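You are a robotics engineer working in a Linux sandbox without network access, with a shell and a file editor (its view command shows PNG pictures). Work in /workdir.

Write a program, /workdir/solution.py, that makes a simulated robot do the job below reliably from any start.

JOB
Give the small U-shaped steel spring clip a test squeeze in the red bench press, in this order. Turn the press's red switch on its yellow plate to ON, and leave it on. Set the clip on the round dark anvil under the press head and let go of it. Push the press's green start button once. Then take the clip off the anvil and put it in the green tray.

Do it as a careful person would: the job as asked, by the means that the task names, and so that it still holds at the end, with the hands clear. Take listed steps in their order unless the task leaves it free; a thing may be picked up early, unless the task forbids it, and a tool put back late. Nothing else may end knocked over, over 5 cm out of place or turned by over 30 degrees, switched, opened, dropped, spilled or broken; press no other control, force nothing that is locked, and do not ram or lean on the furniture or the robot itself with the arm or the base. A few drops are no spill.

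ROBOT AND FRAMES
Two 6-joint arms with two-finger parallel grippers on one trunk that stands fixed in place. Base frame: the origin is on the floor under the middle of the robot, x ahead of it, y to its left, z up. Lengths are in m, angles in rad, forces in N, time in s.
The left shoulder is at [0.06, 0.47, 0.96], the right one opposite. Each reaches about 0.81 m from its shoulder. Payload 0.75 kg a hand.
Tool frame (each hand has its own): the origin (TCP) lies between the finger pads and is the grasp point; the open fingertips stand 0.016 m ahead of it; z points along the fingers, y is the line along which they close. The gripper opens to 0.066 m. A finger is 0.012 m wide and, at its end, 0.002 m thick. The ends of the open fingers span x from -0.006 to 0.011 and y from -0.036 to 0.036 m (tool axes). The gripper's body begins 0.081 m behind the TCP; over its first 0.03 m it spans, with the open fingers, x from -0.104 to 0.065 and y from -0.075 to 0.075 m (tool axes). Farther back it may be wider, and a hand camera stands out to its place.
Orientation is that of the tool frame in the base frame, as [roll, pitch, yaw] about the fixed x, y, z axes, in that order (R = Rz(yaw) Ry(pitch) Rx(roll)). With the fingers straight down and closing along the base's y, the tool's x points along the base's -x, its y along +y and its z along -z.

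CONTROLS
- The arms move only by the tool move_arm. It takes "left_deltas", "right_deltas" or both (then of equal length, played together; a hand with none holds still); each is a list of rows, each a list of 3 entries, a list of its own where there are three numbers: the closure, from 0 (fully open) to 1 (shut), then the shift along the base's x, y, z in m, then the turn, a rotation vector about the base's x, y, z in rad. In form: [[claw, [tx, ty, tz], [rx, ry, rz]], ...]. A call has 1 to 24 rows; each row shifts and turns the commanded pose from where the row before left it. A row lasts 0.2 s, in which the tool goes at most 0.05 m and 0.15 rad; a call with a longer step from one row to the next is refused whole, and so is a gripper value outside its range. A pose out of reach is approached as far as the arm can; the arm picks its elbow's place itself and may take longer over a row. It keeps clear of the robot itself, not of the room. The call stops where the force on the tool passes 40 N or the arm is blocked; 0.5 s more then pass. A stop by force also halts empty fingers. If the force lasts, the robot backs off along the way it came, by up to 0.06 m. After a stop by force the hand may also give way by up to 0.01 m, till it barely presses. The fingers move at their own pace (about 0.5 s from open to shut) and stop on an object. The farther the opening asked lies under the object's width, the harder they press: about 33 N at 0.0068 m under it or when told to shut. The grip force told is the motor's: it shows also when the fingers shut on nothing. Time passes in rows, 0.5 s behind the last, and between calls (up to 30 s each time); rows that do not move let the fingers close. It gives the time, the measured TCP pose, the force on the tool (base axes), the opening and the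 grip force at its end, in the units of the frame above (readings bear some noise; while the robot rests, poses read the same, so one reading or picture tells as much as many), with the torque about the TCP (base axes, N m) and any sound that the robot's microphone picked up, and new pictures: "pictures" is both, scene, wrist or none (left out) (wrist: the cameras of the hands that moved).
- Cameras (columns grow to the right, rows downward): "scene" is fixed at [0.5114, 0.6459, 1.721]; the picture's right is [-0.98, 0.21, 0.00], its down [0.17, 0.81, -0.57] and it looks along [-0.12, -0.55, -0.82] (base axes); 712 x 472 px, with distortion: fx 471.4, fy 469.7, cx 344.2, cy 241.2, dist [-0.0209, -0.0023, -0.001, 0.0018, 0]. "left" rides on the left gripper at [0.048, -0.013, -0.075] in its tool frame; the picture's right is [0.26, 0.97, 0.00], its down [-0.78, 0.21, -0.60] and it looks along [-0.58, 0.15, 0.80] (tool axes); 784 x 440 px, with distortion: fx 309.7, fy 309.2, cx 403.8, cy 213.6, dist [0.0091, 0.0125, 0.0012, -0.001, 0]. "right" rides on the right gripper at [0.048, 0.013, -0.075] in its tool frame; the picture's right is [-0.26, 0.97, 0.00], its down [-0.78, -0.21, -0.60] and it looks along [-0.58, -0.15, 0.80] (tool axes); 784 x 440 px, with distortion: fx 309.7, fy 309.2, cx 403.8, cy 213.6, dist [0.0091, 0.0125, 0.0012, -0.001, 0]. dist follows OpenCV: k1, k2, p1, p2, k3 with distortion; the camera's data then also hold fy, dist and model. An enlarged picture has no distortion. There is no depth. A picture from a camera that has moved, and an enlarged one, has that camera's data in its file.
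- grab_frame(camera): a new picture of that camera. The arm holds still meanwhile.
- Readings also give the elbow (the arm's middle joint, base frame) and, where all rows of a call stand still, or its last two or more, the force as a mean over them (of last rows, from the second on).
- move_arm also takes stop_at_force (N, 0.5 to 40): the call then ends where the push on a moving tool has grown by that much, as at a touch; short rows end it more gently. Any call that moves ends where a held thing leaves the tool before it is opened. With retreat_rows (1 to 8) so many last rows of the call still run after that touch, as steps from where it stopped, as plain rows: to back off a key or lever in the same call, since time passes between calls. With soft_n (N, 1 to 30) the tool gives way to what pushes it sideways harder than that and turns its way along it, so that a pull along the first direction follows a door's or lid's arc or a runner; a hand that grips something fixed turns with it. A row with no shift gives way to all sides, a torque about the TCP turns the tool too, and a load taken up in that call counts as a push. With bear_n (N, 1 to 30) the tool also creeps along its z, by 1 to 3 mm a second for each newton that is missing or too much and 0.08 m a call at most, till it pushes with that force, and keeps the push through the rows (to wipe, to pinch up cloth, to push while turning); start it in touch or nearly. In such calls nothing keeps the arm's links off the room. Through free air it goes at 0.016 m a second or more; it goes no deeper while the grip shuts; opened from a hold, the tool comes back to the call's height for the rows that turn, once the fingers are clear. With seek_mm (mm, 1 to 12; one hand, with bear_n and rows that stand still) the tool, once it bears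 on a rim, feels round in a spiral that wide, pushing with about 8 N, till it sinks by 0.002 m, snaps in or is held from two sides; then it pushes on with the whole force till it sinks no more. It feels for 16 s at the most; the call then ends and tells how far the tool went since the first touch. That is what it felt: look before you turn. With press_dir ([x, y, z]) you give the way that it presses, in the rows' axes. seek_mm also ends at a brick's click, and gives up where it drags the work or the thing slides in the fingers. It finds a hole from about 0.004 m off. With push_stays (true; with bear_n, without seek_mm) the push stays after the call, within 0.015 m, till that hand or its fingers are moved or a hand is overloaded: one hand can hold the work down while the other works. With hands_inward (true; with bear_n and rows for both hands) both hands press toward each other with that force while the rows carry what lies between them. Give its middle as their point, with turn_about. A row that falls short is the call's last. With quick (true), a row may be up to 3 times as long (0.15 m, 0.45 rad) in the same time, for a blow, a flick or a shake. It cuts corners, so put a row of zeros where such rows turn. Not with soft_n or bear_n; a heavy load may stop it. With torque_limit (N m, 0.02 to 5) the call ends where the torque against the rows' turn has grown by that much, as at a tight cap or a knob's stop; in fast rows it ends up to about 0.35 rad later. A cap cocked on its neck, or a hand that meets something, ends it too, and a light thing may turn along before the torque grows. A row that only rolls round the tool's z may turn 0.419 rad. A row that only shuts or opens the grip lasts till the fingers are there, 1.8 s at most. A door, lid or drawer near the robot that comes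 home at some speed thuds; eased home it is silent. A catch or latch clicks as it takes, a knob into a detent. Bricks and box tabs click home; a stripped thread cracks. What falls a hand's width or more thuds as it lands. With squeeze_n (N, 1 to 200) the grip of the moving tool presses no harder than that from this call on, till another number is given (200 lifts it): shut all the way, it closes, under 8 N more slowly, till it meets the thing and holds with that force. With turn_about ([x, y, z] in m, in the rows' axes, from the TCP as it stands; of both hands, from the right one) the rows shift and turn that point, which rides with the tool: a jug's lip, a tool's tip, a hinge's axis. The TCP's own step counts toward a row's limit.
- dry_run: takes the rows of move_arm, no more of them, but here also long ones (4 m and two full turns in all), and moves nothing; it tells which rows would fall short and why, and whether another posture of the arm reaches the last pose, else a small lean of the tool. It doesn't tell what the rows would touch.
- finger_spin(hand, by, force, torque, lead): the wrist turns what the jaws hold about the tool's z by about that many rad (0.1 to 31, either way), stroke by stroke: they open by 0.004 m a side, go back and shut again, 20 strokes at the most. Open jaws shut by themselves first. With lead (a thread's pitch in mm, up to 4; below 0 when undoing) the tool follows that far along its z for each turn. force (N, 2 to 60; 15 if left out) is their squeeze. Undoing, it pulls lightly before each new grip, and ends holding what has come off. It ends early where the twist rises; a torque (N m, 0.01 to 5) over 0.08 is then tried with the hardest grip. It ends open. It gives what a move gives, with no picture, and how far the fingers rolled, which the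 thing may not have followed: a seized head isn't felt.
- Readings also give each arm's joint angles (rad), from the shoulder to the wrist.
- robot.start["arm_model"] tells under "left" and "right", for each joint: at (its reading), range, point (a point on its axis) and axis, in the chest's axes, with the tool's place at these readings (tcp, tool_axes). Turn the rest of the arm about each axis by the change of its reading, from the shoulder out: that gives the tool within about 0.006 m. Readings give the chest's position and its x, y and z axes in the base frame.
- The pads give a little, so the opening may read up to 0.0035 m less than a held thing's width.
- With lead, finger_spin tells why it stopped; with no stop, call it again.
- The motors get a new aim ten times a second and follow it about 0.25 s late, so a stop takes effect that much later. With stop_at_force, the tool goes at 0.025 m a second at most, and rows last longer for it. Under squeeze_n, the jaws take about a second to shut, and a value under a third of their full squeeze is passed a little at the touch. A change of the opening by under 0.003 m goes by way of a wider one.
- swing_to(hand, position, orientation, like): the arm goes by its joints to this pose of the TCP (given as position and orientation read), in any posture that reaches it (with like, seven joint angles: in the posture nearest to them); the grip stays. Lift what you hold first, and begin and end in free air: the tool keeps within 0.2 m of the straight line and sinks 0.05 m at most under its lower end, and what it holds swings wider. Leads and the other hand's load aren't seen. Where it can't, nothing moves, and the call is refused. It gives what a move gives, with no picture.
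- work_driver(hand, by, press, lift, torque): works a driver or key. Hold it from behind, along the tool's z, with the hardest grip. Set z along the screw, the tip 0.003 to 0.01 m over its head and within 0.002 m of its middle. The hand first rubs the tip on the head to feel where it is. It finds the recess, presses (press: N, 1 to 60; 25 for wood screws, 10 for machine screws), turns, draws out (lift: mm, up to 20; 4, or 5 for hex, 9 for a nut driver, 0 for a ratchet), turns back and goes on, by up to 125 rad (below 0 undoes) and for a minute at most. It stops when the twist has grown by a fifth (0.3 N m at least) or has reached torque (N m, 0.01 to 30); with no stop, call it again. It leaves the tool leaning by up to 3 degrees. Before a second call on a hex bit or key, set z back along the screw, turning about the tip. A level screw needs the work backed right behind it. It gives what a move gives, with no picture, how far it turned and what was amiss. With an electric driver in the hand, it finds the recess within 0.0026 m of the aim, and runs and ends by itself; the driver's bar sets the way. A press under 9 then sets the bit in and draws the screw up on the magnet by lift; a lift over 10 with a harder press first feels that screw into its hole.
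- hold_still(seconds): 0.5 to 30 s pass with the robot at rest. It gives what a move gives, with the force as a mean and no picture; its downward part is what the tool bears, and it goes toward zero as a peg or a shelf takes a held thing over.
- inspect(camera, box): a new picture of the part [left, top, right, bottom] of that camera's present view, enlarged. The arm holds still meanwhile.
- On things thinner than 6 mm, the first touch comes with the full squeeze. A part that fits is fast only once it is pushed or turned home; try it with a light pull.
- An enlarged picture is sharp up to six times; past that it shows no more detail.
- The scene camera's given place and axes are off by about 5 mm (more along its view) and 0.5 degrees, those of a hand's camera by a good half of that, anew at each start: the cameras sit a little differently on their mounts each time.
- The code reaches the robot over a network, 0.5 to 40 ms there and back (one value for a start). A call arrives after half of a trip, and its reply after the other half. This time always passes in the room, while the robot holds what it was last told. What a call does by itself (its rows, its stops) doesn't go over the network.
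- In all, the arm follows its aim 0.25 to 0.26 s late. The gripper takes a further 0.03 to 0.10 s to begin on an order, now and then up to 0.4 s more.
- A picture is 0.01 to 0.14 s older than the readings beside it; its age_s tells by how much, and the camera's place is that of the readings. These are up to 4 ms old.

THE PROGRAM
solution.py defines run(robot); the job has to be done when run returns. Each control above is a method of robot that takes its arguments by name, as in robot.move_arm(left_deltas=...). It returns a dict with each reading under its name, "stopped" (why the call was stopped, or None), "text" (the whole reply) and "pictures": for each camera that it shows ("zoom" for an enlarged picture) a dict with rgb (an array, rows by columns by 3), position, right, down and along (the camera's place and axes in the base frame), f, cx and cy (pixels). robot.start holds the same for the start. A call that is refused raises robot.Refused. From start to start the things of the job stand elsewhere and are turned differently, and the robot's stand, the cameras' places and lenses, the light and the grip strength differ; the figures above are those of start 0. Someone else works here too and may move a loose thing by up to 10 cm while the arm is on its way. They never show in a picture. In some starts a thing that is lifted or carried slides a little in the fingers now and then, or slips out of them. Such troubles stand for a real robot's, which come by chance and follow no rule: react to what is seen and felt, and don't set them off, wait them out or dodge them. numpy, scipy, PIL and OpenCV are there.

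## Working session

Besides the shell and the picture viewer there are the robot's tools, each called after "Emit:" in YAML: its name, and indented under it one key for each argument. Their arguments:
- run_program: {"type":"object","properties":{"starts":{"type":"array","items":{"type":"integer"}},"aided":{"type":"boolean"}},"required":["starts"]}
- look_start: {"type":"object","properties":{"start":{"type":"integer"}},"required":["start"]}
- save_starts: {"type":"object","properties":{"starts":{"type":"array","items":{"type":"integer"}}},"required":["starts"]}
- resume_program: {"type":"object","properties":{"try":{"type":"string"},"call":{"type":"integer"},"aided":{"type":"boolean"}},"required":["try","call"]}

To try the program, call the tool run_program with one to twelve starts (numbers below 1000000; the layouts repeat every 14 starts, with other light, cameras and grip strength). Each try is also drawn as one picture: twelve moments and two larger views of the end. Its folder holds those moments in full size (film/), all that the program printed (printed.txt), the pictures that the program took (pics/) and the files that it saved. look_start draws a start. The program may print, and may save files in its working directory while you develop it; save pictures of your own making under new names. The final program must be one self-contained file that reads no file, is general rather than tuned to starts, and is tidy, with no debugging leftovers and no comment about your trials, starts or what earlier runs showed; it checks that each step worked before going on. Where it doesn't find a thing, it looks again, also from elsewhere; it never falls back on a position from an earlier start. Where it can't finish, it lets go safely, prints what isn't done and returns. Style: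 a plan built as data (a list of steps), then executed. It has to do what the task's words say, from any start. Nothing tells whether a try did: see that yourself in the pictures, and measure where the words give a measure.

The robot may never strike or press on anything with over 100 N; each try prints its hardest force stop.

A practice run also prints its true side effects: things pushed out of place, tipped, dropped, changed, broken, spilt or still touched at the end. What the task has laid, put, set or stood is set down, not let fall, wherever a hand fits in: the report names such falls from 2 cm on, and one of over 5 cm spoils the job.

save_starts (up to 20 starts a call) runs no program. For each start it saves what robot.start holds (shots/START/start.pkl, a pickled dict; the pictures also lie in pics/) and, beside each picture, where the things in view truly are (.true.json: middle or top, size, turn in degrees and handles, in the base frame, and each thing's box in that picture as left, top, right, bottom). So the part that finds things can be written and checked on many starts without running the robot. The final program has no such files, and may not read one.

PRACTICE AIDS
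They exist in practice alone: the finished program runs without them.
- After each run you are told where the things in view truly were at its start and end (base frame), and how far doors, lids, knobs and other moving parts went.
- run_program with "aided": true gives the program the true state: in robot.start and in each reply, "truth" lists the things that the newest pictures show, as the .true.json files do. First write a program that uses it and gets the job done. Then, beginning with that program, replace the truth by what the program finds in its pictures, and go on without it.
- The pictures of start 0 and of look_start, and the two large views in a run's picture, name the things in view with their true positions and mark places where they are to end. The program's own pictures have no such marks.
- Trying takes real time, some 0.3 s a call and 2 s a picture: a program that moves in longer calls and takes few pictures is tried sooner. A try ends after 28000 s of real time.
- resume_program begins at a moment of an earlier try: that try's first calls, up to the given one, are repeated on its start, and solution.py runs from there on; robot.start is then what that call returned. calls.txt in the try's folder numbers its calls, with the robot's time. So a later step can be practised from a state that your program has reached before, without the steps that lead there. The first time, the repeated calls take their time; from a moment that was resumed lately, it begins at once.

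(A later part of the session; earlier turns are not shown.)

```bash
cd /workdir && cat parts/2_arm.py parts/3_view.py
```

```text
# ---------------------------------------------------------------- the arms

JOINTS = [0, 1, 3, 4, 5, 6]                     # the third of the seven is fixed
PLAY = deg([0.15, 0.3, 0.7, 0.2, 0.2, 0.15])    # about how far friction lets a joint trail its command
PLAY_BY_REACH = deg([0, 2.1, 0, 0, 0, 0])       # and how much more for each metre that the wrist is held out
NEARLY = deg([0.1, 0.12, 0.15, 0.3, 0.25, 0.4])
ROW_SHIFT, ROW_TURN, MAX_ROWS = 0.048, 0.14, 24
FAST, STEADY, SLOW = 0.04, 0.02, 0.008          # metres a row


class Arm:
    """Kinematics of one arm, and moves that make up for its joints' friction.

    Joint angles are the true ones: the readings plus the errors in the belief."""

    def __init__(self, robot, side, belief):
        self.robot, self.side, self.belief = robot, side, belief
        model = robot.start["arm_model"][side]
        points = np.add(model["point"], robot.start["chest position"])
        self.shoulder, self.sense = points[1], np.sign(model["axis"][0][2])
        upper = points[3] - points[1]
        self.upper, self.fore = norm(upper), norm(points[5] - points[3])
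        self.hand = norm(np.subtract(model["tcp"], model["point"][5]))
        yaw = self.sense * model["at"][0]
        self.lean = np.arctan2(upper @ (np.cos(yaw), np.sin(yaw), 0), upper[2]) - model["at"][1]
        self.low, self.high = np.array(model["range"])[JOINTS].T
        self.note(robot.start)
        self.command = self.reading                 # the joint angles last asked for
        self.droop = np.zeros(6)                    # where a joint would rest, seen from its command
        self.stickiness = np.ones(6)                # each joint's play, as a multiple of the usual
        self.closure = 0.0
        self.held, self.width = None, 0.0           # pose of the clip in the tool frame, and its width there
        self.sore = []                              # postures in which there was trouble
        self.lens = inv(View(robot.start["pictures"][side]).told) @ self.forward(self.reading)
        self.lens_error, self.finger_pictures = np.eye(4), []
        self.last_look = None                       # joint angles at the last picture
        self.sounds = []

    def note(self, reply):
        side = self.side
        rotation = Rotation.from_euler("xyz", reply[side + "_orientation"]).as_matrix()
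        self.reading = self.solve(pose(rotation, reply[side + "_position"]))
        told = np.array(reply[side + "_joint angles"])[JOINTS]
        if not np.abs(self.reading - told).max() < 0.02:
            self.reading = told
        self.opening = reply[side + "_gripper_width"]

    @property
    def joints(self):
        return self.reading + self.belief[self.side]

    @property
    def tool(self):
        return self.forward(self.joints)

    def links(self, q):
        """Elbow and wrist points."""
        yaw = self.sense * q[..., 0]

        def link(pitch):
            return np.stack([np.sin(pitch) * np.cos(yaw), np.sin(pitch) * np.sin(yaw), np.cos(pitch)], -1)
        elbow = self.shoulder + self.upper * link(q[..., 1] + self.lean)
        return elbow, elbow + self.fore * link(q[..., 1] + q[..., 2])

    def forward(self, q):
        s = self.sense
        return (pose(position=self.links(q)[1]) @ turn(Z, s * q[..., 0]) @ turn(Y, q[..., 1] + q[..., 2])
                @ turn(Z, s * q[..., 3]) @ turn(Y, q[..., 4]) @ turn(Z, s * q[..., 5]) @ shift(z=self.hand))

    def solve(self, tool):
        """Joint angles with the elbow up and the wrist bent forward; NaN where out of reach."""
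        wrist = tool[..., :3, 3] - self.hand * tool[..., :3, 2] - self.shoulder
        yaw, span = np.arctan2(wrist[..., 1], wrist[..., 0]), norm(wrist, axis=-1)
        with np.errstate(invalid="ignore"):
            bend = np.arccos((span ** 2 - self.upper ** 2 - self.fore ** 2) / (2 * self.upper * self.fore))
        pitch = np.arccos(wrist[..., 2] / span) - np.arctan2(self.fore * np.sin(bend),
                                                             self.upper + self.fore * np.cos(bend))
        rest = turn(Y, -pitch - bend) @ turn(Z, -yaw) @ tool
        return np.stack([self.sense * yaw, pitch - self.lean, bend + self.lean,
                         self.sense * np.arctan2(rest[..., 1, 2], rest[..., 0, 2]),
                         np.arccos(np.clip(rest[..., 2, 2], -1, 1)),
                         self.sense * np.arctan2(rest[..., 2, 1], -rest[..., 2, 0])], -1)

    def strain(self, q):
        """Cost of a posture: it grows near joint limits, a straight elbow and a straight wrist."""
        room = np.stack([np.minimum(q - self.low, self.high - q).min(-1) - 0.13,
                         q[..., 2] - self.lean - 0.28, q[..., 4] - 0.22, 1.75 - np.abs(q[..., 0])], -1)
        cost = (np.maximum(1 - room / (0.3, 0.5, 0.55, 0.1), 0) ** 2 * (1, 1, 3, 1)).sum(-1)
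        cost = cost + sum(np.exp(-((q - sore) ** 2).sum(-1) / 0.1) for sore in self.sore)
        return np.where((room > 0).all(-1), cost, np.inf)

    def line(self, goal, start=None):
        """Postures that take the tool straight to a pose."""
        start = self.tool if start is None else start
        move, spin = difference(start, goal)
        t = np.linspace(0, 1, int(max(norm(move) / 0.01, norm(spin) / 0.05)) + 2)[1:, None]
        rotations = Rotation.from_rotvec(t * spin).as_matrix() @ start[:3, :3]
        return self.solve(pose(rotations, start[:3, 3] + t * move))

    def paced(self, path, pace):
        """A path of postures cut into rows, easing in and out."""
        path = np.vstack([np.linspace(a, b, 12, endpoint=False) for a, b in zip(path, path[1:])] + [path[-1]])
        tools = self.forward(path)
        move, spin = difference(tools[:-1], tools[1:])
        effort = np.maximum(norm(move, axis=1), np.abs(np.diff(path, axis=0)).max(1) * 0.25) / pace
        rows = np.r_[0, np.cumsum(np.maximum(effort, norm(spin, axis=1) * 0.3 / pace) + 1e-9)]
        t = np.linspace(0, 1, int(rows[-1] * 1.2) + 2)[1:]
        t = t - 0.1 * np.sin(2 * np.pi * t) / np.pi
        return np.stack([np.interp(t * rows[-1], rows, column) for column in path.T], -1)

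    def usual_play(self, q):
        return PLAY + PLAY_BY_REACH * norm((self.links(q)[1] - self.shoulder)[:2])

    def follow(self, path, pace, touching=False):
        """Go through postures. Each joint is led by its play; play and droop are learnt in free air."""
        path = np.atleast_2d(path)
        if not np.isfinite(path).all():
            raise Trouble("a pose is out of reach")
        aims = self.paced(np.vstack([self.joints, path]), pace) - self.belief[self.side]
        short, old_lag = np.abs(aims - self.reading).max() < 0.05, self.reading - self.command
        lead = old_lead = np.clip((self.droop - old_lag) / (self.stickiness * self.usual_play(self.reading)), -1, 1)
        commands = []
        for aim, step in zip(aims, np.diff(aims, axis=0, prepend=[self.reading])):
            usual = self.usual_play(aim)
            lead = np.clip(lead + step / (0.1 * usual), -1, 1)
            commands.append(aim - self.droop + lead * self.stickiness * usual)
        self.send(commands)
        if not touching:
            lag = self.reading - self.command
            felt = np.clip((old_lag - lag) / (lead - old_lead + 1e-9) / usual, 0.65, 1.4)
            self.stickiness = np.where(short & (np.abs(lead - old_lead) > 1.5), felt, self.stickiness)
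            play = self.stickiness * usual
            droop = np.clip(self.droop, lag - play, lag + play)
            self.droop = np.clip(np.where(np.abs(lead) > 0.99, lag + lead * play, droop), -0.12, 0.12)
        if norm(difference(self.tool, self.forward(path[-1]))[0]) > 0.05:
            raise Trouble("the arm did not get there")

    def send(self, commands):
        rows, last = [], self.command
        for command in commands:
            move, spin = difference(self.forward(last), self.forward(command))
            count = int(max(norm(move) / ROW_SHIFT, norm(spin) / ROW_TURN)) + 1
            rows += [[self.closure, (move / count).tolist(), (spin / count).tolist()]] * count
            last = command
        self.command = last
        for chunk in np.array_split(np.arange(len(rows)), -(-len(rows) // MAX_ROWS)):
            try:
                reply = self.robot.move_arm(**{self.side + "_deltas": [rows[i] for i in chunk]})
            except self.robot.Refused as refusal:
                self.command = self.reading - self.droop
                raise Trouble(f"a move was refused ({refusal})") from None
            self.note(reply)
            self.sounds += [reply["heard"]] if reply.get("heard") else []
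            if reply["stopped"]:
                self.command, self.droop = self.reading, np.zeros(6)
                raise Trouble(f"the {self.side} arm was {reply['stopped']}")
            if self.held is not None and not self.grips(self.width):
                raise Trouble("the clip has slipped")

    def grips(self, width):
        return -0.005 < self.opening - width < 0.004

    def settle(self, goal, tolerance):
        """Correct what is left between the tool and a pose; joints that are nearly there stay."""
        aim = self.solve(goal)
        for _ in range(4):
            move, spin = difference(self.tool, goal)
            if norm(move) < tolerance and norm(spin) < 10 * tolerance:
                break
            self.follow(np.where(np.abs(aim - self.joints) < NEARLY, self.joints, aim), SLOW)

    def reach(self, goal, tolerance=0.0025):
        self.follow(self.line(goal), SLOW)
        self.settle(goal, tolerance)

    def glide(self, *goals):
        """Go slowly along straight lines from pose to pose."""
        self.follow(np.vstack([self.line(goal, start) for goal, start in zip(goals, (None, *goals))]), SLOW)

    def grip(self, opening):
        self.closure = float(np.clip(1 - opening / OPEN, 0, 1))
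        self.send([self.command] * 2)


# ---------------------------------------------------------------- pictures and fits

class View:
    """An undistorted picture with its camera. Transforms given to it lead into the camera's frame."""

    def __init__(self, picture):
        self.focus = np.array([picture["f"], picture.get("fy", picture["f"])])
        self.centre = np.array([picture["cx"], picture["cy"]])
        self.rgb = np.ascontiguousarray(picture["rgb"])
        self.size = np.array(self.rgb.shape[1::-1])
        if picture.get("dist") is not None:
            matrix = np.vstack([np.c_[np.diag(self.focus), self.centre], (0, 0, 1)])
            maps = cv2.initUndistortRectifyMap(matrix, np.asarray(picture["dist"], float), None, matrix,
                                               tuple(self.size.tolist()), cv2.CV_32FC1)
            self.rgb = cv2.remap(self.rgb, *maps, cv2.INTER_CUBIC, borderMode=cv2.BORDER_REPLICATE)
        axes = np.array([picture["right"], picture["down"], picture["along"]]).T
        self.told = pose(Rotation.from_matrix(axes).as_matrix(), picture["position"])
        self.smooth = cv2.GaussianBlur(self.rgb.astype(np.float32), (0, 0), 0.8)
        self.grey, self.chroma = self.smooth.mean(2), -np.diff(self.smooth, axis=2)
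        warm, yellowish = np.moveaxis(self.chroma / (self.grey[..., None] + 15), 2, 0)
        self.colours = np.select([warm < -0.3, yellowish > 0.6, warm > 0.35], [GREEN, YELLOW, RED], GREY)
        self.hidden = np.zeros(self.grey.shape, np.uint8)
        slopes = np.stack([cv2.Sobel(self.smooth, cv2.CV_32F, i, 1 - i) / 8 for i in (1, 0)], -1)
        steepest = norm(slopes, axis=3).argmax(2)[..., None, None]
        self.slope = np.take_along_axis(slopes, steepest, 2)[:, :, 0]
        self.grain = max(1.0, 2.2 * np.percentile(norm(self.slope, axis=2), 35))

    def pixels(self, points):
        return points[..., :2] / np.maximum(points[..., 2:], 1e-3) * self.focus + self.centre

    def rays(self, pixels):
        return np.concatenate([(pixels - self.centre) / self.focus, np.ones_like(pixels[..., :1])], -1)

    def at(self, image, pixels):
        """The nearest pixels' values."""
        index = np.clip(np.rint(pixels), 0, self.size - 1).astype(int)
        return image[index[..., 1], index[..., 0]]

    def sample(self, image, pixels):
        """Interpolated values on a two-dimensional array of pixels."""
        return cv2.remap(image, np.clip(pixels, -9, 9999).astype(np.float32), None, cv2.INTER_LINEAR,
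                         borderMode=cv2.BORDER_REPLICATE)

    def shows(self, pixels):
        return ((pixels > 2) & (pixels < self.size - 3)).all(-1) & (self.at(self.hidden, pixels) == 0)

    def hide(self, points, margin):
        """Leave a convex body, and a margin of pixels round it, out of all fits."""
        points = points[points[:, 2] > 0.004]
        if len(points) > 2:
            hull = cv2.convexHull(np.clip(self.pixels(points), -9999, 9999).astype(np.int32))
            cv2.fillConvexPoly(self.hidden, hull, 1)
            cv2.polylines(self.hidden, [hull], True, 1, 2 * margin)

    def without(self, solids, transform, margin):
        other = copy.copy(self)
        other.hidden = self.hidden.copy()
        for solid in solids:
            other.hide(apply(transform, solid.points), margin)
        return other

    def normals(self, transform, points, directions):
        """Pixels of points on lines, and the lines' normals in the picture."""
        pixels = self.pixels(apply(transform, points))
        along = self.pixels(apply(transform, points + 1e-4 * directions)) - pixels
        return pixels, unit(along[..., ::-1] * (1, -1))


def strongest(view, pixels, normals, reach, response, least):
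    """Where a response peaks within reach along each normal, and whether it clearly does."""
    steps = np.arange(-reach - 1, reach + 2)
    track = pixels[:, None] + steps[:, None] * normals[:, None]
    value = response(track)
    peaks = (value[:, 1:-1] >= value[:, :-2]) & (value[:, 1:-1] > value[:, 2:]) & view.shows(track[:, 1:-1])
    best = (value[:, 1:-1] * peaks * np.exp(-0.5 * (steps[1:-1] / reach) ** 2)).argmax(1)
    rows = np.arange(len(best))
    a, b, c = (value[rows, best + k] for k in range(3))
    offset = steps[best + 1] + np.clip(0.5 * (a - c) / np.minimum(a - 2 * b + c, -1e-6), -0.5, 0.5)
    return pixels + offset[:, None] * normals, peaks[rows, best] & (b > least)


def silhouette(view, solids, transform):
    """Visible points where one colour of a model borders on another, with outward normals and both colours."""
    eye = inv(transform)[:3, 3]
    front = [s.faces[..., :3] @ eye + s.faces[..., 3] > 0 for s in solids]
    rims = [s.edges[f[:, 0] != f[:, 1]] for s, f in zip(solids, front)]
    owner, edges = np.repeat(np.arange(len(solids)), [len(r) for r in rims]), np.vstack(rims)
    points, index = beads(edges, 5 * norm(edges.mean(1) - eye, axis=1) / view.focus[0])
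    seen = apply(transform, points)
    keep = (seen[:, 2] > 0.02) & view.shows(view.pixels(seen))
    points, owner, along = points[keep], owner[index[keep]], unit(edges[:, 1] - edges[:, 0])[index[keep]]
    rays = points - eye
    outward = np.sign((np.cross(along, rays) * (points - np.array([s.points.mean(0) for s in solids])[owner])).sum(1))
    along = along * outward[:, None]
    pixel = np.cross(along, rays) / norm(np.cross(along, unit(rays)), axis=1, keepdims=True) / view.focus[0]
    colours = np.array([s.colour for s in solids] + [GREY])
    deep, inner, outer, far = (first_hit(solids, eye, rays + k * pixel)[1] for k in (-2.5, -0.2, 0.3, 2.5))
    inside, outside = colours[deep], colours[far]
    keep = (inner == owner) & (inside == colours[owner]) & (outside == colours[outer]) & (inside != outside)
    keep &= (inside != UNSURE) & (outside != UNSURE)
    return points[keep], *view.normals(transform, points[keep], along[keep]), inside[keep], outside[keep]


def colour_borders(view, solids):
    """Matcher that pairs a model's colour borders with those in the picture."""
    def match(transform, reach):
        points, pixels, normals, inside, outside = silhouette(view, solids, transform)
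        if not len(points):
            return points, normals, pixels, np.zeros(0, bool)
        contrast = unit(CHROMA[inside] - CHROMA[outside])[:, None]

        def response(track):
            change = view.sample(view.chroma, track - normals[:, None]) - view.sample(view.chroma, track + normals[:, None])
            return (change * contrast).sum(2)
        return points, normals, *strongest(view, pixels, normals, reach, response, 10)
    return match


def finger_borders(view, opening):
    """Matcher for the dark ends of the fingers."""
    ends = [Solid(f, RED) for f in both_fingers(FINGER_END, opening)]

    def match(transform, reach):
        points, pixels, normals = silhouette(view, ends, transform)[:3]
        keep = points[:, 2] > FINGER_END[:, 2].min() + 1e-4
        points, pixels, normals = points[keep], pixels[keep], normals[keep]

        def response(track):
            inner = view.sample(view.grey, track - normals[:, None])
            return (view.sample(view.grey, track + normals[:, None]) - inner) * (inner < 110)
        return points, normals, *strongest(view, pixels, normals, reach, response, 16)
    return match


def clip_outline(view, transform, gap):
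    """Visible points on the clip's edges, so far apart as seen, with their pixels and the edges' normals."""
    eye, spans = inv(transform)[:3, 3], CLIP_EDGES[:, 1] - CLIP_EDGES[:, 0]
    points, index = beads(CLIP_EDGES, gap / (norm(np.cross(unit(spans), unit(eye)), axis=1) + 1e-3))
    t = (CLIP_SHEETS[:, :, None] + np.array([1e-5, -1e-5])[:, None, None] - points) / (eye - points + 1e-12)
    free = ~(np.maximum(t.min(1).max(-1), 0) < t.max(1).min(-1)).any(0)
    points, (pixels, normals) = points[free], view.normals(transform, points[free], unit(spans)[index[free]])
    cells = np.rint(pixels * norm(eye) / (0.8 * gap * view.focus)) @ (8, 80000) + octant(normals)
    apart = np.unique(cells, return_index=True)[1]
    return points[apart], pixels[apart], normals[apart]


def octant(normals):
    return np.rint(np.arctan2(normals[:, 1], normals[:, 0]) * 8 / np.pi).astype(int) % 8


def clip_borders(view):
    """Matcher for the clip's edges, which may be lighter or darker than what lies behind them."""
    def match(transform, reach):
        points, pixels, normals = clip_outline(view, transform, 0.002)
        keep = view.shows(pixels)
        points, pixels, normals = points[keep], pixels[keep], normals[keep]
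        if not len(points):
            return points, normals, pixels, np.zeros(0, bool)

        def response(track):
            slope = view.sample(view.slope, track)
            return np.sqrt(np.maximum(sharpness(slope, normals[:, None]), 0))
        return points, normals, *strongest(view, pixels, normals, reach, response, np.sqrt(view.grain))
    return match


def sharpness(slope, normal):
    """How much steeper a picture is across an edge than along it."""
    across = slope[..., 0] * normal[..., 0] + slope[..., 1] * normal[..., 1]
    along = slope[..., 0] * normal[..., 1] - slope[..., 1] * normal[..., 0]
    return np.abs(across) - 1.5 * np.abs(along)


def edge_maps(view, slack):
    """For eight directions: where an edge lies within some pixels, less what chance would give."""
    maps = []
    for angle in np.arange(8) * np.pi / 8:
        edge = np.clip(sharpness(view.slope, np.array([np.cos(angle), np.sin(angle)], np.float32))
                       / view.grain - 0.7, 0, 2) * (view.hidden == 0) / 2
        edge = cv2.blur(edge.astype(np.float32), (3, 3))
        near = cv2.dilate(edge, np.ones((int(slack) + 1,) * 2))
        near = cv2.GaussianBlur(near, (0, 0), slack / 2)
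        near -= 0.7 * cv2.blur(near, (int(20 * slack),) * 2)
        maps.append(np.pad(near[1:-1, 1:-1], 1))
    return np.array(maps)


def clip_scores(view, maps, transforms, offsets):
    """How well the clip's edges lie on the picture's, for each transform shifted by each offset."""
    scores = []
    for transform in transforms:
        points, _, normals = clip_outline(view, transform, 0.008)
        x, y, z = np.float32(apply(transform, points).T)[:, None] + np.float32(offsets.T)[..., None]
        column, row = (np.clip(v / z * float(f) + float(c + 0.5), 0, n - 1).astype(np.int32)
                       for v, f, c, n in zip((x, y), view.focus, view.centre, view.size.tolist()))
        scores.append(maps[octant(normals), row, column].sum(1) / np.sqrt(len(points)))
    return np.array(scores)


def climb(score, steps, halvings):
    """Pattern search from zero for the highest score."""
    here = np.zeros(len(steps))
    best = score(here)
    for level in range(halvings + 1):
        for _ in range(12):
            start = best
            for move in np.vstack([np.diag(steps), -np.diag(steps)]) / 2 ** level:
                value = score(here + move)
                if value > best:
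                    here, best = here + move, value
            if best == start:
                break
    return here, best


def overlay(view, solids, transform, moved, steps):
    """Move a model roughly onto its colours in the picture; gives the transform and the agreement."""
    rays = view.rays(np.stack(grid(*(np.arange(-60.0, n + 60, 8) for n in view.size)), -1))
    colours = np.array([s.colour for s in solids] + [GREY])
    agreement = -np.inf
    for _ in range(3):
        back = inv(transform)
        depth, index = first_hit(solids, back[:3, 3], rays @ transform[:3, :3])
        if (index >= 0).sum() < 10:
            break
        points = apply(back, rays * np.where(index >= 0, depth, np.median(depth[index >= 0]))[:, None])
        keep = (colours[index] != UNSURE) & (np.min([s.distance(points) for s in solids], 0) < 0.12)
        points, expected = points[keep], colours[index[keep]]
        weight = (np.bincount(expected, minlength=UNSURE) + 40.0) ** -0.5 * np.isin(range(UNSURE), colours[:-1])
        weight[GREY] = 0

        def score(v):
            pixels = view.pixels(apply(moved(transform, v), points))
            seen = view.at(view.colours, pixels)
            return np.where(seen == expected, weight[seen], -0.7 * np.maximum(weight[seen], weight[expected])
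                            )[view.shows(pixels)].sum() / (weight[expected].sum() + 1e-9)
        v, agreement = climb(score, np.array(steps), 4)
        transform = moved(transform, v)
    return transform, agreement


Fit = namedtuple("Fit", "mean cov share count")     # the share of so many edge points that lie as they should


class Belief:
    """A joint Gaussian over named groups of unknowns."""

    def __init__(self, **sigmas):
        ends = np.cumsum([len(s) for s in sigmas.values()])
        self.slots = {name: slice(end - len(s), end) for (name, s), end in zip(sigmas.items(), ends)}
        self.mean, self.cov = np.zeros(ends[-1]), np.diag(np.concatenate(list(sigmas.values())) ** 2)

    def __getitem__(self, name):
        return self.mean[..., self.slots[name]]

    def widen(self, name, sigma):
        slot = self.slots[name]
        self.cov[slot, slot] += np.diag(np.square(sigma))

    def reset(self, name, mean, sigma):
        slot = self.slots[name]
        self.mean[slot], self.cov[slot], self.cov[:, slot] = mean, 0, 0
        self.widen(name, sigma)

    def restarted(self, name, mean, sigma):
        """A copy in which one group begins anew."""
        other = copy.deepcopy(self)
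        other.reset(name, mean, sigma)
        return other

    def adopt(self, fit):
        self.mean, self.cov = fit.mean, fit.cov

    def fit(self, view, place, match, reaches, guess=None, tolerance=1.3):
        """The belief as it would be after fitting edges; place(belief) gives the model's transform."""
        prior, stiffness = self.mean, inv(self.cov)
        trial = copy.copy(self)

        def placed(mean):
            trial.mean = mean
            return place(trial)
        mean = prior.copy()
        for reach in reaches:
            transform = placed(mean)
            points, normals, targets, found = match(transform if guess is None else guess, reach)
            if found.sum() < 8:
                return Fit(prior, self.cov, 0.0, len(points))

            def misses(transform):
                return ((view.pixels(apply(transform, points)) - targets) * normals).sum(-1)
            slopes = (misses(placed(mean + 1e-5 * np.eye(len(mean)))) - misses(transform)).T / 1e-5
            miss = misses(transform if guess is None else guess)
            for spread in (reach / 2, reach / 3, reach / 4, reach / 4):
                weight = found / (1 + (miss / max(spread, 0.7)) ** 2) ** 2 * min(0.3, 40 / found.sum())
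                information = stiffness + slopes.T @ (weight[:, None] * slopes)
                mean = mean - np.linalg.solve(information, slopes.T @ (weight * misses(placed(mean)))
                                              + stiffness @ (mean - prior))
                miss = misses(placed(mean))
            guess = None
        return Fit(mean, inv(information), (found & (np.abs(miss) < tolerance)).mean(), len(points))
```

```bash
cd /workdir && cat parts/4_cell.py parts/5_plan.py
```

```text
# ---------------------------------------------------------------- what is where

USUAL_BENCH_HEIGHT = 0.86
JOINT_ERRORS = deg([1.5, 1, 1, 3, 1.5, 2])
JOINT_DRIFT = deg([0.3, 0.4, 0.4, 0.6, 0.5, 0.5])       # between two far-apart postures
SCENE_ERRORS = [0.004, 0.004, 0.007, 0.007, 0.007, 0.007]
LENS_ERRORS = [0.002, 0.002, 0.002, 0.004, 0.004, 0.004]
HELD_ERRORS = [0.01, 0.0005, 0.01, 0.002, 0.2, 0.002]
LOOSE = [0.03, 0.03, 0.3]                               # a place and an angle that are about to be fitted
WIDE = (14, 10, 7, 5, 4, 3, 3)                          # pixels searched round each edge, pass by pass
SHAPES = {"press": (PRESS, RED, [-20, 20]), "tray": (TRAY, GREEN, [0, 45, 90, 135])}     # and angles to try
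TILE = 0.06


class Cell:
    """Where the things and the hands are, kept up to date from pictures."""

    def __init__(self, robot):
        self.robot = robot
        self.belief = Belief(left=JOINT_ERRORS, right=JOINT_ERRORS, scene=SCENE_ERRORS,
                             bench=[1], press=LOOSE, tray=LOOSE, clip=LOOSE)
        self.belief.reset("bench", USUAL_BENCH_HEIGHT, [0.006])
        self.arms = [Arm(robot, side, self.belief) for side in ("left", "right")]
        self.scene = View(robot.start["pictures"]["scene"])
        self.known = set()                      # the things whose place is known
        self.rest, self.support = UPRIGHT, 0.0  # how the clip lies, and how far above the bench

    @property
    def bench(self):
        return self.belief["bench"][0]

    @property
    def holder(self):
        return next((arm for arm in self.arms if arm.held is not None), None)

    def frame(self, name, belief=None):
        belief = belief or self.belief
        x, y, yaw = np.moveaxis(belief[name], -1, 0)
        base = shift(x, y, belief["bench"][..., 0]) @ turn(Z, yaw)
        return base @ {"press": shift(z=-BENCH), "tray": np.eye(4), "clip": shift(z=self.support) @ RESTS[self.rest]}[name]

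    def spot(self, name):
        return self.frame(name)[:3, 3]

    def local(self, name, points):
        return apply(inv(self.frame(name)), points)

    def ground(self, points):
        """Height above the bench of what lies under each point."""
        press, tray = self.local("press", points)[:, :2], self.local("tray", points)[:, :2]
        return np.select([norm(press, axis=1) < ANVIL_RADIUS,
                          ((press > PRESS_BODY.low[:2]) & (press < PRESS_BODY.high[:2])).all(1),
                          (np.abs(tray) < TRAY_HALF[:2]).all(1) & ("tray" in self.known)],
                         [-BENCH, DECK - BENCH, TRAY_FLOOR], 0.0)

    def gaps(self, points, spare=()):
        """Distance from each point to the nearest known thing, up to 0.1."""
        gap = np.minimum(points[..., 2] - self.bench, 0.1)
        for name, solids in (("press", PRESS), ("tray", TRAY_WALLS), ("clip", [CLIP_BOX])):
            solids = [s for s in solids if s not in spare]
            if name in self.known and solids:
                local = self.local(name, points).astype(np.float32)
                near = Solid(box(np.min([s.low for s in solids], 0), np.max([s.high for s in solids], 0))
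                             ).distance(local) < gap
                gap[near] = np.minimum(gap[near], np.min([s.distance(local[near]) for s in solids], 0))
        return gap

    # Pictures. view.eye(belief) is the camera's pose.

    def scene_view(self, middle=None, radius=0.0):
        """A picture from the fixed camera with the arms left out; enlarged round a point, if one is given."""
        if middle is None:
            picture = self.robot.grab_frame(camera="scene")["pictures"]["scene"]
        else:
            seen = apply(inv(self.scene.told), [middle])[0]
            half = max(radius * self.scene.focus[0] / max(seen[2], 0.1), 45) * np.array([1.2, 0.9])
            low, high = (np.clip(self.scene.pixels(seen) + s * half, 0, self.scene.size - 1) for s in (-1, 1))
            if (high - low).min() < 40:
                return None
            picture = self.robot.inspect(camera="scene", box=[int(v) for v in (*low, *high)])["pictures"]["zoom"]
        view = View(picture)
        view.eye = lambda belief: view.told @ twist(belief["scene"])
        into = inv(view.eye(self.belief))
        for arm in self.arms:
            joints = np.array([arm.shoulder - (0, 0, 0.12), arm.shoulder, *arm.links(arm.joints),
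                               (arm.tool @ shift(z=-0.12))[:3, 3]])
            limbs = [np.vstack([box(p - 0.035, p + 0.035) for p in pair]) for pair in zip(joints, joints[1:])]
            for part in limbs + [apply(arm.tool, p) for p in HAND_PARTS + both_fingers(FINGER, arm.opening)]:
                view.hide(apply(into, part), int(0.012 * view.focus[0]))
        return view

    def hand_view(self, arm):
        """A picture from a hand's camera with the fingers left out."""
        view = View(self.robot.grab_frame(camera=arm.side)["pictures"][arm.side])
        reading = arm.reading = arm.solve(view.told @ arm.lens)
        if arm.last_look is not None:
            self.belief.widen(arm.side, JOINT_DRIFT * np.clip(norm(reading - arm.last_look), 0.2, 1))
        arm.last_look = reading
        if arm.opening > OPEN - 0.001:
            self.adjust_lens(arm, view)
        view.tool = arm.lens_error @ arm.lens
        view.eye = lambda belief: arm.forward(reading + belief[arm.side]) @ inv(view.tool)
        for finger in both_fingers(FINGER, arm.opening):
            view.hide(apply(view.tool, finger), 6)
        return view

    def adjust_lens(self, arm, view):
        """Find how the camera sits on the hand from the open fingers, seen against their lightest backgrounds."""
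        arm.finger_pictures = arm.finger_pictures[-5:] + [view.grey]
        merged = copy.copy(view)
        merged.grey = np.percentile(arm.finger_pictures, 75, axis=0).astype(np.float32)
        fit = Belief(lens=LENS_ERRORS).fit(merged, lambda b: twist(b["lens"]) @ arm.lens,
                                           finger_borders(merged, arm.opening), (25, 20) + WIDE)
        if fit.share > 0.45:
            arm.lens_error = twist(fit.mean)

    def placer(self, view, name):
        return lambda belief: inv(view.eye(belief)) @ self.frame(name, belief)

    # The press and the tray

    def find(self, view, name):
        """Search a picture for the press or the tray by its colour, and fit it."""
        solids, colour, yaws = SHAPES[name]
        if name == "tray":
            view = view.without(PRESS, self.placer(view, "press")(self.belief), 4)
        middle = np.mean([s.points.mean(0) for s in solids if s.colour == colour], 0)
        mask = cv2.morphologyEx((view.colours == colour).astype(np.uint8), cv2.MORPH_OPEN, np.ones((5, 5)))
        _, _, stats, centres = cv2.connectedComponentsWithStats(mask)
        eye, height = view.eye(self.belief), self.frame(name)[2, 3]
        fits = []
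        for blob in np.argsort(-stats[1:, 4])[:3] + 1:
            ray = eye[:3, :3] @ view.rays(centres[blob])
            if stats[blob, 4] < 400 or ray[2] > -0.05:
                continue
            spot = eye[:3, 3] + ray * (height + middle[2] - eye[2, 3]) / ray[2]
            starts = inv(eye) @ pose(position=spot) @ turn(Z, deg(yaws)) @ pose(position=-middle)
            for start in starts:
                transform = overlay(view, solids, start, sliding(middle), (0.04, 0.04, 0.2))[0]
                belief = self.belief.restarted(name, flat(eye @ transform), LOOSE)
                fits.append(belief.fit(view, self.placer(view, name), colour_borders(view, solids), WIDE))
        fits = [f for f in fits if f.share > 0.5 and f.count > 30]
        if fits:
            self.belief.adopt(max(fits, key=lambda f: f.share * f.count ** 0.5))
            self.known.add(name)
        return bool(fits)

    def follow_tray(self):
        """See whether the tray stands where it stood, and find it anew if not."""
        view = self.scene_view()
        free = view.without(PRESS, self.placer(view, "press")(self.belief), 4)
        belief = self.belief.restarted("tray", self.belief["tray"], LOOSE)
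        fit = belief.fit(free, self.placer(view, "tray"), colour_borders(free, TRAY), WIDE)
        if fit.share > 0.7 and fit.count > 30:
            self.belief.adopt(fit)
        else:
            self.find(view, "tray")

    def sight_press(self, view):
        """Correct a hand's place from the press in its picture."""
        place = self.placer(view, "press")
        start = place(self.belief)
        swivelled = overlay(view, PRESS, start, lambda t, v: twist((0, 0, 0, *v)) @ t, (0.04, 0.04, 0.04))[0]
        fits = [self.belief.fit(view, place, colour_borders(view, PRESS), WIDE, guess) for guess in (None, swivelled)]
        fit = max(fits, key=lambda f: f.share)
        good = fit.share > 0.5 and fit.count > 30
        if good:
            self.belief.adopt(fit)
        return good

    def switch_angle(self, view):
        """The angle of the white mark on the switch's bar, or None."""
        angle, radius = deg(np.arange(-70, 71, 2)), np.linspace(0.006, 0.015, 8)
        place = self.placer(view, "press")(self.belief)
        whiteness = view.smooth.min(2)
        scores = []
        for dy, dz in zip(*grid(*[np.arange(-0.002, 0.0021, 0.001)] * 2)):
            marks = place @ pose(position=SWITCH + (0, dy, dz)) @ turn(X, angle)
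            mark, left, right = (view.sample(whiteness, view.pixels(apply(marks, np.stack(grid([0], [y], radius), -1))))
                                 for y in (0, 0.003, -0.003))
            scores.append((mark - np.maximum(left, right)).mean(1))
        scores = np.max(scores, 0)
        return angle[scores.argmax()] if scores.max() > 15 else None

    def ram_gap(self, view):
        """How much of the red column shows in the way of the ram's stroke, seen from the front."""
        way = np.stack(grid([0], [-0.003, 0, 0.003], np.linspace(0.025, 0.052, 20)), -1)
        pixels = view.pixels(apply(self.placer(view, "press")(self.belief), way))
        return (view.at(view.colours, pixels) == RED).mean()

    # The clip

    def spot_clip(self, view, middle, radius):
        """Search a picture for the clip, lying in any way near a point, and fit it."""
        eye = view.eye(self.belief)
        maps = edge_maps(view, 0.0025 * view.focus[0] / norm(middle - eye[:3, 3]))
        rest, yaw = grid(range(len(RESTS)), deg(np.arange(0, 360, 12)))
        spots = self.open_spots(view, middle, radius, maps)
        tiles = np.unique(np.floor((spots - middle) / TILE + 0.5), axis=0, return_inverse=True)[1].ravel()
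        guesses = []
        for tile in set(tiles):
            group = spots[tiles == tile]
            transforms = inv(eye) @ pose(position=group.mean(0)) @ turn(Z, yaw) @ RESTS[rest]
            scores = clip_scores(view, maps, transforms, (group - group.mean(0)) @ eye[:3, :3])
            guesses += [(scores[i].max(), rest[i], group[scores[i].argmax()], yaw[i])
                        for i in np.argsort(-scores.max(1))[:12]]
        x, y, angle = self.belief["clip"]
        if norm(middle[:2] - (x, y)) < radius:
            spot = np.array([x, y, self.bench + self.support])
            guesses += [(np.inf, self.rest, spot, angle), (np.inf, self.rest, spot, angle + np.pi)]
        before, fits = (self.rest, self.support), []
        for _, self.rest, spot, angle in distinct(guesses, 10):
            self.support = spot[2] - self.bench
            belief = self.belief.restarted("clip", (*spot[:2], angle), LOOSE)
            fits.append((fit_clip(belief, view, self.placer(view, "clip"), 4), self.rest, self.support))
        fit, self.rest, self.support = max(fits, key=lambda f: quality(f[0]), default=(None, *before))
        if not fits or quality(fit) < 0.25 or fit.share < 0.55:
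            self.rest, self.support = before
            self.known.discard("clip")
            return False
        self.belief.adopt(fit)
        self.known.add("clip")
        return True

    def expect_clip(self, place):
        self.rest = np.argmax(RESTS[:, Z, :3] @ place[Z, :3])
        foot = place @ inv(RESTS[self.rest])
        self.support = self.ground(foot[None, :3, 3])[0]
        self.belief.reset("clip", flat(foot), LOOSE)

    def sight_held(self, arm, view):
        """Find how the clip sits between the fingers, in which it may have slid and tilted."""
        tilt, across = deg(np.arange(-48, 49, 3)), np.arange(-0.018, 0.019, 0.0015)
        offsets = np.stack(grid(across, [0], across), -1)
        maps = edge_maps(view, 0.0015 * view.focus[0] / norm(view.tool[:3, 3]))
        scores = clip_scores(view, maps, view.tool @ turn(Y, tilt) @ arm.held, offsets @ view.tool[:3, :3].T)
        guesses = [(*offsets[scores[i].argmax()], 0, tilt[i], 0) for i in np.argsort(-scores.max(1))[:16]]
        unknown = Belief(slide=HELD_ERRORS)
        fits = [fit_clip(unknown.restarted("slide", guess, HELD_ERRORS), view,
                         lambda b: view.tool @ twist(b["slide"]) @ arm.held, 1.5) for guess in [np.zeros(6)] + guesses]
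        fit = max(fits, key=lambda f: quality(f) - 0.3 * abs(f.mean[4]))
        if fit.share > 0.5:
            arm.held = twist(fit.mean) @ arm.held
        return fit.share > 0.5

    def open_spots(self, view, middle, radius, maps):
        """Points near a middle where the clip could lie, in sight and with edges round them."""
        steps = np.arange(-radius, radius + 0.001, 0.003)
        spots = np.stack(grid(middle[0] + steps, middle[1] + steps, [self.bench]), -1)
        spots[:, 2] += self.ground(spots)
        eye, centres = view.eye(self.belief), spots + (0, 0, 0.015)
        seen = apply(inv(eye), centres)
        size = int(0.05 * view.focus[0] / norm(middle - eye[:3, 3])) + 1
        edges = np.array([view.at(cv2.blur(m, (size, size)), view.pixels(seen)) for m in maps])
        busy = np.max([np.minimum(edges, np.roll(edges, k, 0)) for k in (3, 4)], (0, 1)) > 0.01
        keep = busy & (seen[:, 2] > 0.04) & view.shows(view.pixels(seen)) & (self.gaps(centres, [CLIP_BOX]) > 0.006)
        spots, tops = spots[keep], centres[keep] + (0, 0, 0.01)
        for name, solids in (("press", PRESS), ("tray", TRAY_WALLS)):
            start = self.local(name, [eye[:3, 3]])[0]
            keep = first_hit(solids, start, self.local(name, tops) - start)[0] > 1
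            spots, tops = spots[keep], tops[keep]
        return spots


def fit_clip(belief, view, place, slack):
    """The clip's edges fitted to a picture, from up to so many millimetres off."""
    millimetre = 0.001 * view.focus[0] / norm(place(belief)[:3, 3])
    reaches = [max(int(round(mm * millimetre)), 2) for mm in (*np.geomspace(slack, 1, 5), 1)]
    return belief.fit(view, place, clip_borders(view), reaches, tolerance=max(0.7 * millimetre, 0.8))


def quality(fit):
    return fit.count * (fit.share - 0.4) / 100


def distinct(guesses, count):
    """The best guesses at the clip's rest, spot and angle, without near repeats."""
    kept = []
    for guess in sorted(guesses, key=lambda g: -g[0]):
        if len(kept) < count and not any(guess[1] == k[1] and norm(guess[2] - k[2]) < 0.004
                                         and np.cos(guess[3] - k[3]) > 0.95 for k in kept):
            kept.append(guess)
    return kept


def sliding(middle):
    """Moves of a model on the bench: two shifts, and a turn about its middle."""
    return lambda t, v: t @ pose(position=middle + (v[0], v[1], 0)) @ turn(Z, v[2]) @ pose(position=-middle)


def flat(transform):
    return transform[0, 3], transform[1, 3], np.arctan2(transform[1, 0], transform[0, 0])


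# ---------------------------------------------------------------- choosing poses, grips and paths

STANDOFF, LIFT = 0.07, 0.006
DETOURS = [(0, 0.05), (0, 0.12), (0, 0.2), (0.06, 0.02), (0.1, 0.1), (0.18, 0.16)]     # toward the shoulder, up
SIDESTEPS = [(-0.06, 0, 0), (-0.06, 0.12, 0), (-0.06, -0.12, 0)]                        # away from the press
TRANSFER_COST = 3.0
SPAN = 2 * CLIP_HALF[Y]
Grip = namedtuple("Grip", "tool width cost")    # the tool's pose in the clip's frame


def tip_at(depth):
    """Puts the fingertips so far past the origin."""
    return pose(position=(0, 0, depth) - FINGERTIP)


def all_grips():
    """Across both legs, deep or shallow; across the edges of one leg; or on the faces of one leg."""
    angle, roll = grid(deg(np.arange(5, 360, 10)), [0, np.pi])
    around = turn(Y, angle) @ turn(Z, roll)
    kinds = [(shift(z=0.008) @ around @ tip_at(0.008), SPAN, 0), (around @ tip_at(0.004), SPAN, 1)]
    for leg in np.array([1, -1]) * (SPAN - SHEET) / 2:
        kinds += [(shift(y=leg, z=0.004) @ turn(Z, deg(90)) @ around @ tip_at(0.01), 2 * CLIP_HALF[X], 2),
                  (shift(y=leg, z=0.007) @ around @ tip_at(0.008), SHEET, 4)]
    grips = Grip(np.vstack([k[0] for k in kinds]), *np.repeat([k[1:] for k in kinds], len(angle), 0).T)
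    through_base = (grips.width == SHEET) & (grips.tool[:, Z, Z] > 0.3)
    return Grip(*(a[~through_base] for a in grips))


GRIPS = all_grips()


def backed(tool, distance=STANDOFF):
    """A pose just off the ground and back along the fingers."""
    return shift(z=LIFT) @ tool @ shift(z=-distance)


def clearance(cell, arm, q, opening, spare=(), held=None):
    """The least gap between the things and an arm in each of some postures."""
    tool, (elbow, wrist) = arm.forward(q), arm.links(q)
    limbs = [elbow + t * (wrist - elbow) for t in (0.4, 0.6, 0.8, 1)] + [wrist + 0.04 * tool[..., :3, 2]]
    small = np.vstack(both_fingers(FINGER_SKIN, opening) + ([] if held is None else [apply(held, CLIP_SKIN)]))
    return np.min([cell.gaps(np.stack(limbs, -2), spare).min(-1) - 0.038,
                   cell.gaps(apply(tool, HAND_SKIN), spare).min(-1),
                   cell.gaps(apply(tool, small), spare).min(-1) + 0.004], 0)


def pose_costs(cell, arm, tools, opening, spare=(), room=0.012):
    """Cost of going through each of some runs of poses: awkward postures and tight gaps count."""
    q = arm.solve(tools)
    cost = arm.strain(q).max(1) + 0.05 * (q[:, 0, 3] ** 2 + q[:, 0, 5] ** 2)
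    cost[np.isnan(cost) | (np.abs(np.diff(q, axis=1)) > 1).any((1, 2))] = np.inf
    for stage in range(q.shape[1]):
        left = np.flatnonzero(np.isfinite(cost))
        for part in np.array_split(left, len(left) // 2000 + 1) if len(left) else ():
            gap = clearance(cell, arm, q[part, stage], opening, spare)
            cost[part] += np.where(gap > room * 0.45, (room / np.maximum(gap, 1e-3)) ** 2 / q.shape[1], np.inf)
    return cost


def cheapest(costs, what):
    if not np.isfinite(costs).any():
        raise Trouble(f"there is no way to {what}")
    return np.unravel_index(np.argmin(costs), np.shape(costs))


def travel(cell, arm, goal, tolerance=0.006):
    """Go to a pose through free air; a held clip stays low and over the bench."""
    def detours(q):
        tool = arm.forward(q)
        inward = unit((arm.shoulder - tool[:3, 3]) * (1, 1, 0))
        others = arm.solve(pose(position=[back * inward + (0, 0, up) for back, up in DETOURS] + SIDESTEPS) @ tool)
        return [q, *others[np.isfinite(arm.strain(others))]]
    start, end = arm.joints, arm.solve(goal)
    if not np.isfinite(end).all():
        raise Trouble("a pose is out of reach")
    paths = np.array([(start, a, b, end) for a in detours(start) for b in detours(end)])
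    q = np.linspace(paths[:, :-1], paths[:, 1:], 20, axis=2)
    gap = clearance(cell, arm, q, arm.opening, held=arm.held)
    risk = (0.04 / np.maximum(gap, 0.002)) ** 2
    points = arm.forward(q)[..., :3, 3]
    if arm.held is not None:
        risk += 10 * (points[..., 2] - cell.bench) + 200 * np.maximum(-0.15 - cell.local("press", points)[..., 0], 0)
    cost = (norm(np.diff(paths, axis=1), axis=2) * (1 + risk.mean(2))).sum(1)
    for least, penalty in ((0.012, 1000), (0.002, np.inf)):
        cost[gap.min((1, 2)) < min(least, gap[0, 0, 0] - 0.002, gap[0, -1, -1] - 0.002)] += penalty
    best, = cheapest(cost, f"move the {arm.side} arm there")
    for stop, room in zip(paths[best, 1:], gap[best].min(1)):
        if np.abs(stop - arm.joints).max() > 0.005:
            arm.follow(stop, FAST if room > 0.035 and arm.held is None else STEADY)
    arm.settle(goal, tolerance)


def viewpoints(cell, arm, target, distance, dip):
    """Poses from which a hand's camera sees a point, dipped about so much, and their costs."""
    heading, dips, roll, far = grid(deg(np.arange(-90, 91, 15)), deg(np.arange(20, 101, 10)), [0, np.pi], [1, 1.4, 2])
    tools = pose(position=target) @ pointing(heading, dips, roll) @ shift(0.2 * (distance * far - 0.1), 0, -distance * far)
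    cost = pose_costs(cell, arm, tools[:, None], OPEN, room=0.05) + (dips - dip) ** 2 + 0.3 * heading ** 2 + far
    sight = np.linspace(target, (tools @ inv(arm.lens))[:, :3, 3], 20)[2:]
    return tools, cost + 5 * (cell.gaps(sight, [CLIP_BOX]).min(0) < 0)


def placements(spots, rests):
    """Poses of the clip lying on each spot in each of some ways, turned all round."""
    spot, yaw, rest = grid(np.arange(len(spots)), deg(np.arange(0, 360, 15)), rests)
    return pose(position=spots[spot]) @ turn(Z, yaw) @ RESTS[rest]


def free_spots(cell):
    """Clear spots on the bench beside the press, where the clip can be set down and gripped anew."""
    side = np.sign(cell.local("press", [cell.frame("tray")[:3, 3]])[0, Y])
    spots = apply(cell.frame("press"), np.stack(grid([-0.12, -0.04], side * np.arange(0.2, 0.45, 0.06), [BENCH]), -1))
    gap = cell.gaps(spots + (0, 0, 0.06), [CLIP_BOX])
    return spots[(gap > 0.045) & (cell.ground(spots) == 0)][:6]


def grip_costs(cell, arm, places, grips, wanted=True):
    """Cost of holding the clip by each wanted grip at each place."""
    tools = places[:, None] @ grips.tool
    cost = np.full(tools.shape[:2], np.inf)
    under_ram = (norm(cell.local("press", places[:, :3, 3])[:, :2], axis=1) < 0.02) & (places[:, Z, Z] > 0.9)
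    for width in set(grips.width):
        keep = (tools[..., Z, Z] < -0.3) & (np.abs(tools[..., Z, Y]) < 0.2) & (grips.width == width) & wanted
        if width < SPAN:
            keep[under_ram] = False             # only the gap between the legs may pass under the ram
        runs = np.stack([tools[keep], backed(tools[keep], 0.025), backed(tools[keep])], 1)
        cost[keep] = pose_costs(cell, arm, runs, wide_for(width), [CLIP_BOX])
    return cost + grips.cost / 2


def wide_for(width):
    return min(width + 0.0225, OPEN)


def alike(place, other):
    """A pose of the clip, or the same with its legs swapped: whichever is turned more like another."""
    return place if place[:3, Y] @ other[:3, Y] > 0 else place @ turn(Z, np.pi)


def setting_down(cell, arm, place):
    """The tool's pose that puts the held clip at a place. The clip may lean a little where the hand needs the room."""
    lean, middle = deg(np.arange(-10, 11, 2)), pose(position=arm.held[:3, 3])
    tools = place @ inv(arm.held) @ middle @ turn(Y, lean) @ inv(middle)
    runs = np.stack([tools, backed(tools, 0.025)], 1)
    best, = cheapest(pose_costs(cell, arm, runs, wide_for(arm.width), room=0.006) + 100 * lean ** 2,
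                     "set the clip down as it is held")
    return tools[best]


def next_transfer(cell, targets, surcharge):
    """The arm, grip and place that begin the cheapest chain of transfers from where the clip is to a target."""
    holder, grips = cell.holder, GRIPS
    if holder:
        grips = Grip(*(np.concatenate([a, [b]]) for a, b in zip(GRIPS, (inv(holder.held), holder.width, 0))))
        only_last = np.r_[np.full(len(GRIPS.cost), np.inf), 0]
        first = np.array([[only_last + (0 if arm is holder else np.inf)] for arm in cell.arms])
    else:
        first = np.array([grip_costs(cell, arm, cell.frame("clip")[None], grips) for arm in cell.arms])
    last = np.array([grip_costs(cell, arm, targets, grips) for arm in cell.arms])
    useful = np.isfinite(first).any(1) | np.isfinite(last).any(1)
    for thorough in (False, True):
        stops = placements(free_spots(cell), sorted({UPRIGHT, cell.rest, ON_EDGE}) if thorough else [UPRIGHT])
        between = [grip_costs(cell, arm, stops, grips, thorough | wanted) for arm, wanted in zip(cell.arms, useful)]
        costs = np.concatenate([last, between], 1)
        to_go = np.r_[surcharge + np.zeros(len(targets)), np.full(len(stops), np.inf)]
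        for _ in range(4):
            onward = (costs + to_go[:, None]).min(1, keepdims=True)
            to_go[len(targets):] = (between + onward).min((0, 2)) + TRANSFER_COST
        total = first + costs + to_go[:, None]
        if np.isfinite(total).any():
            break
    arm, place, grip = cheapest(total, "move the clip on from where it is")
    return cell.arms[arm], Grip(*(a[grip] for a in grips)), np.vstack([targets, stops])[place]
```

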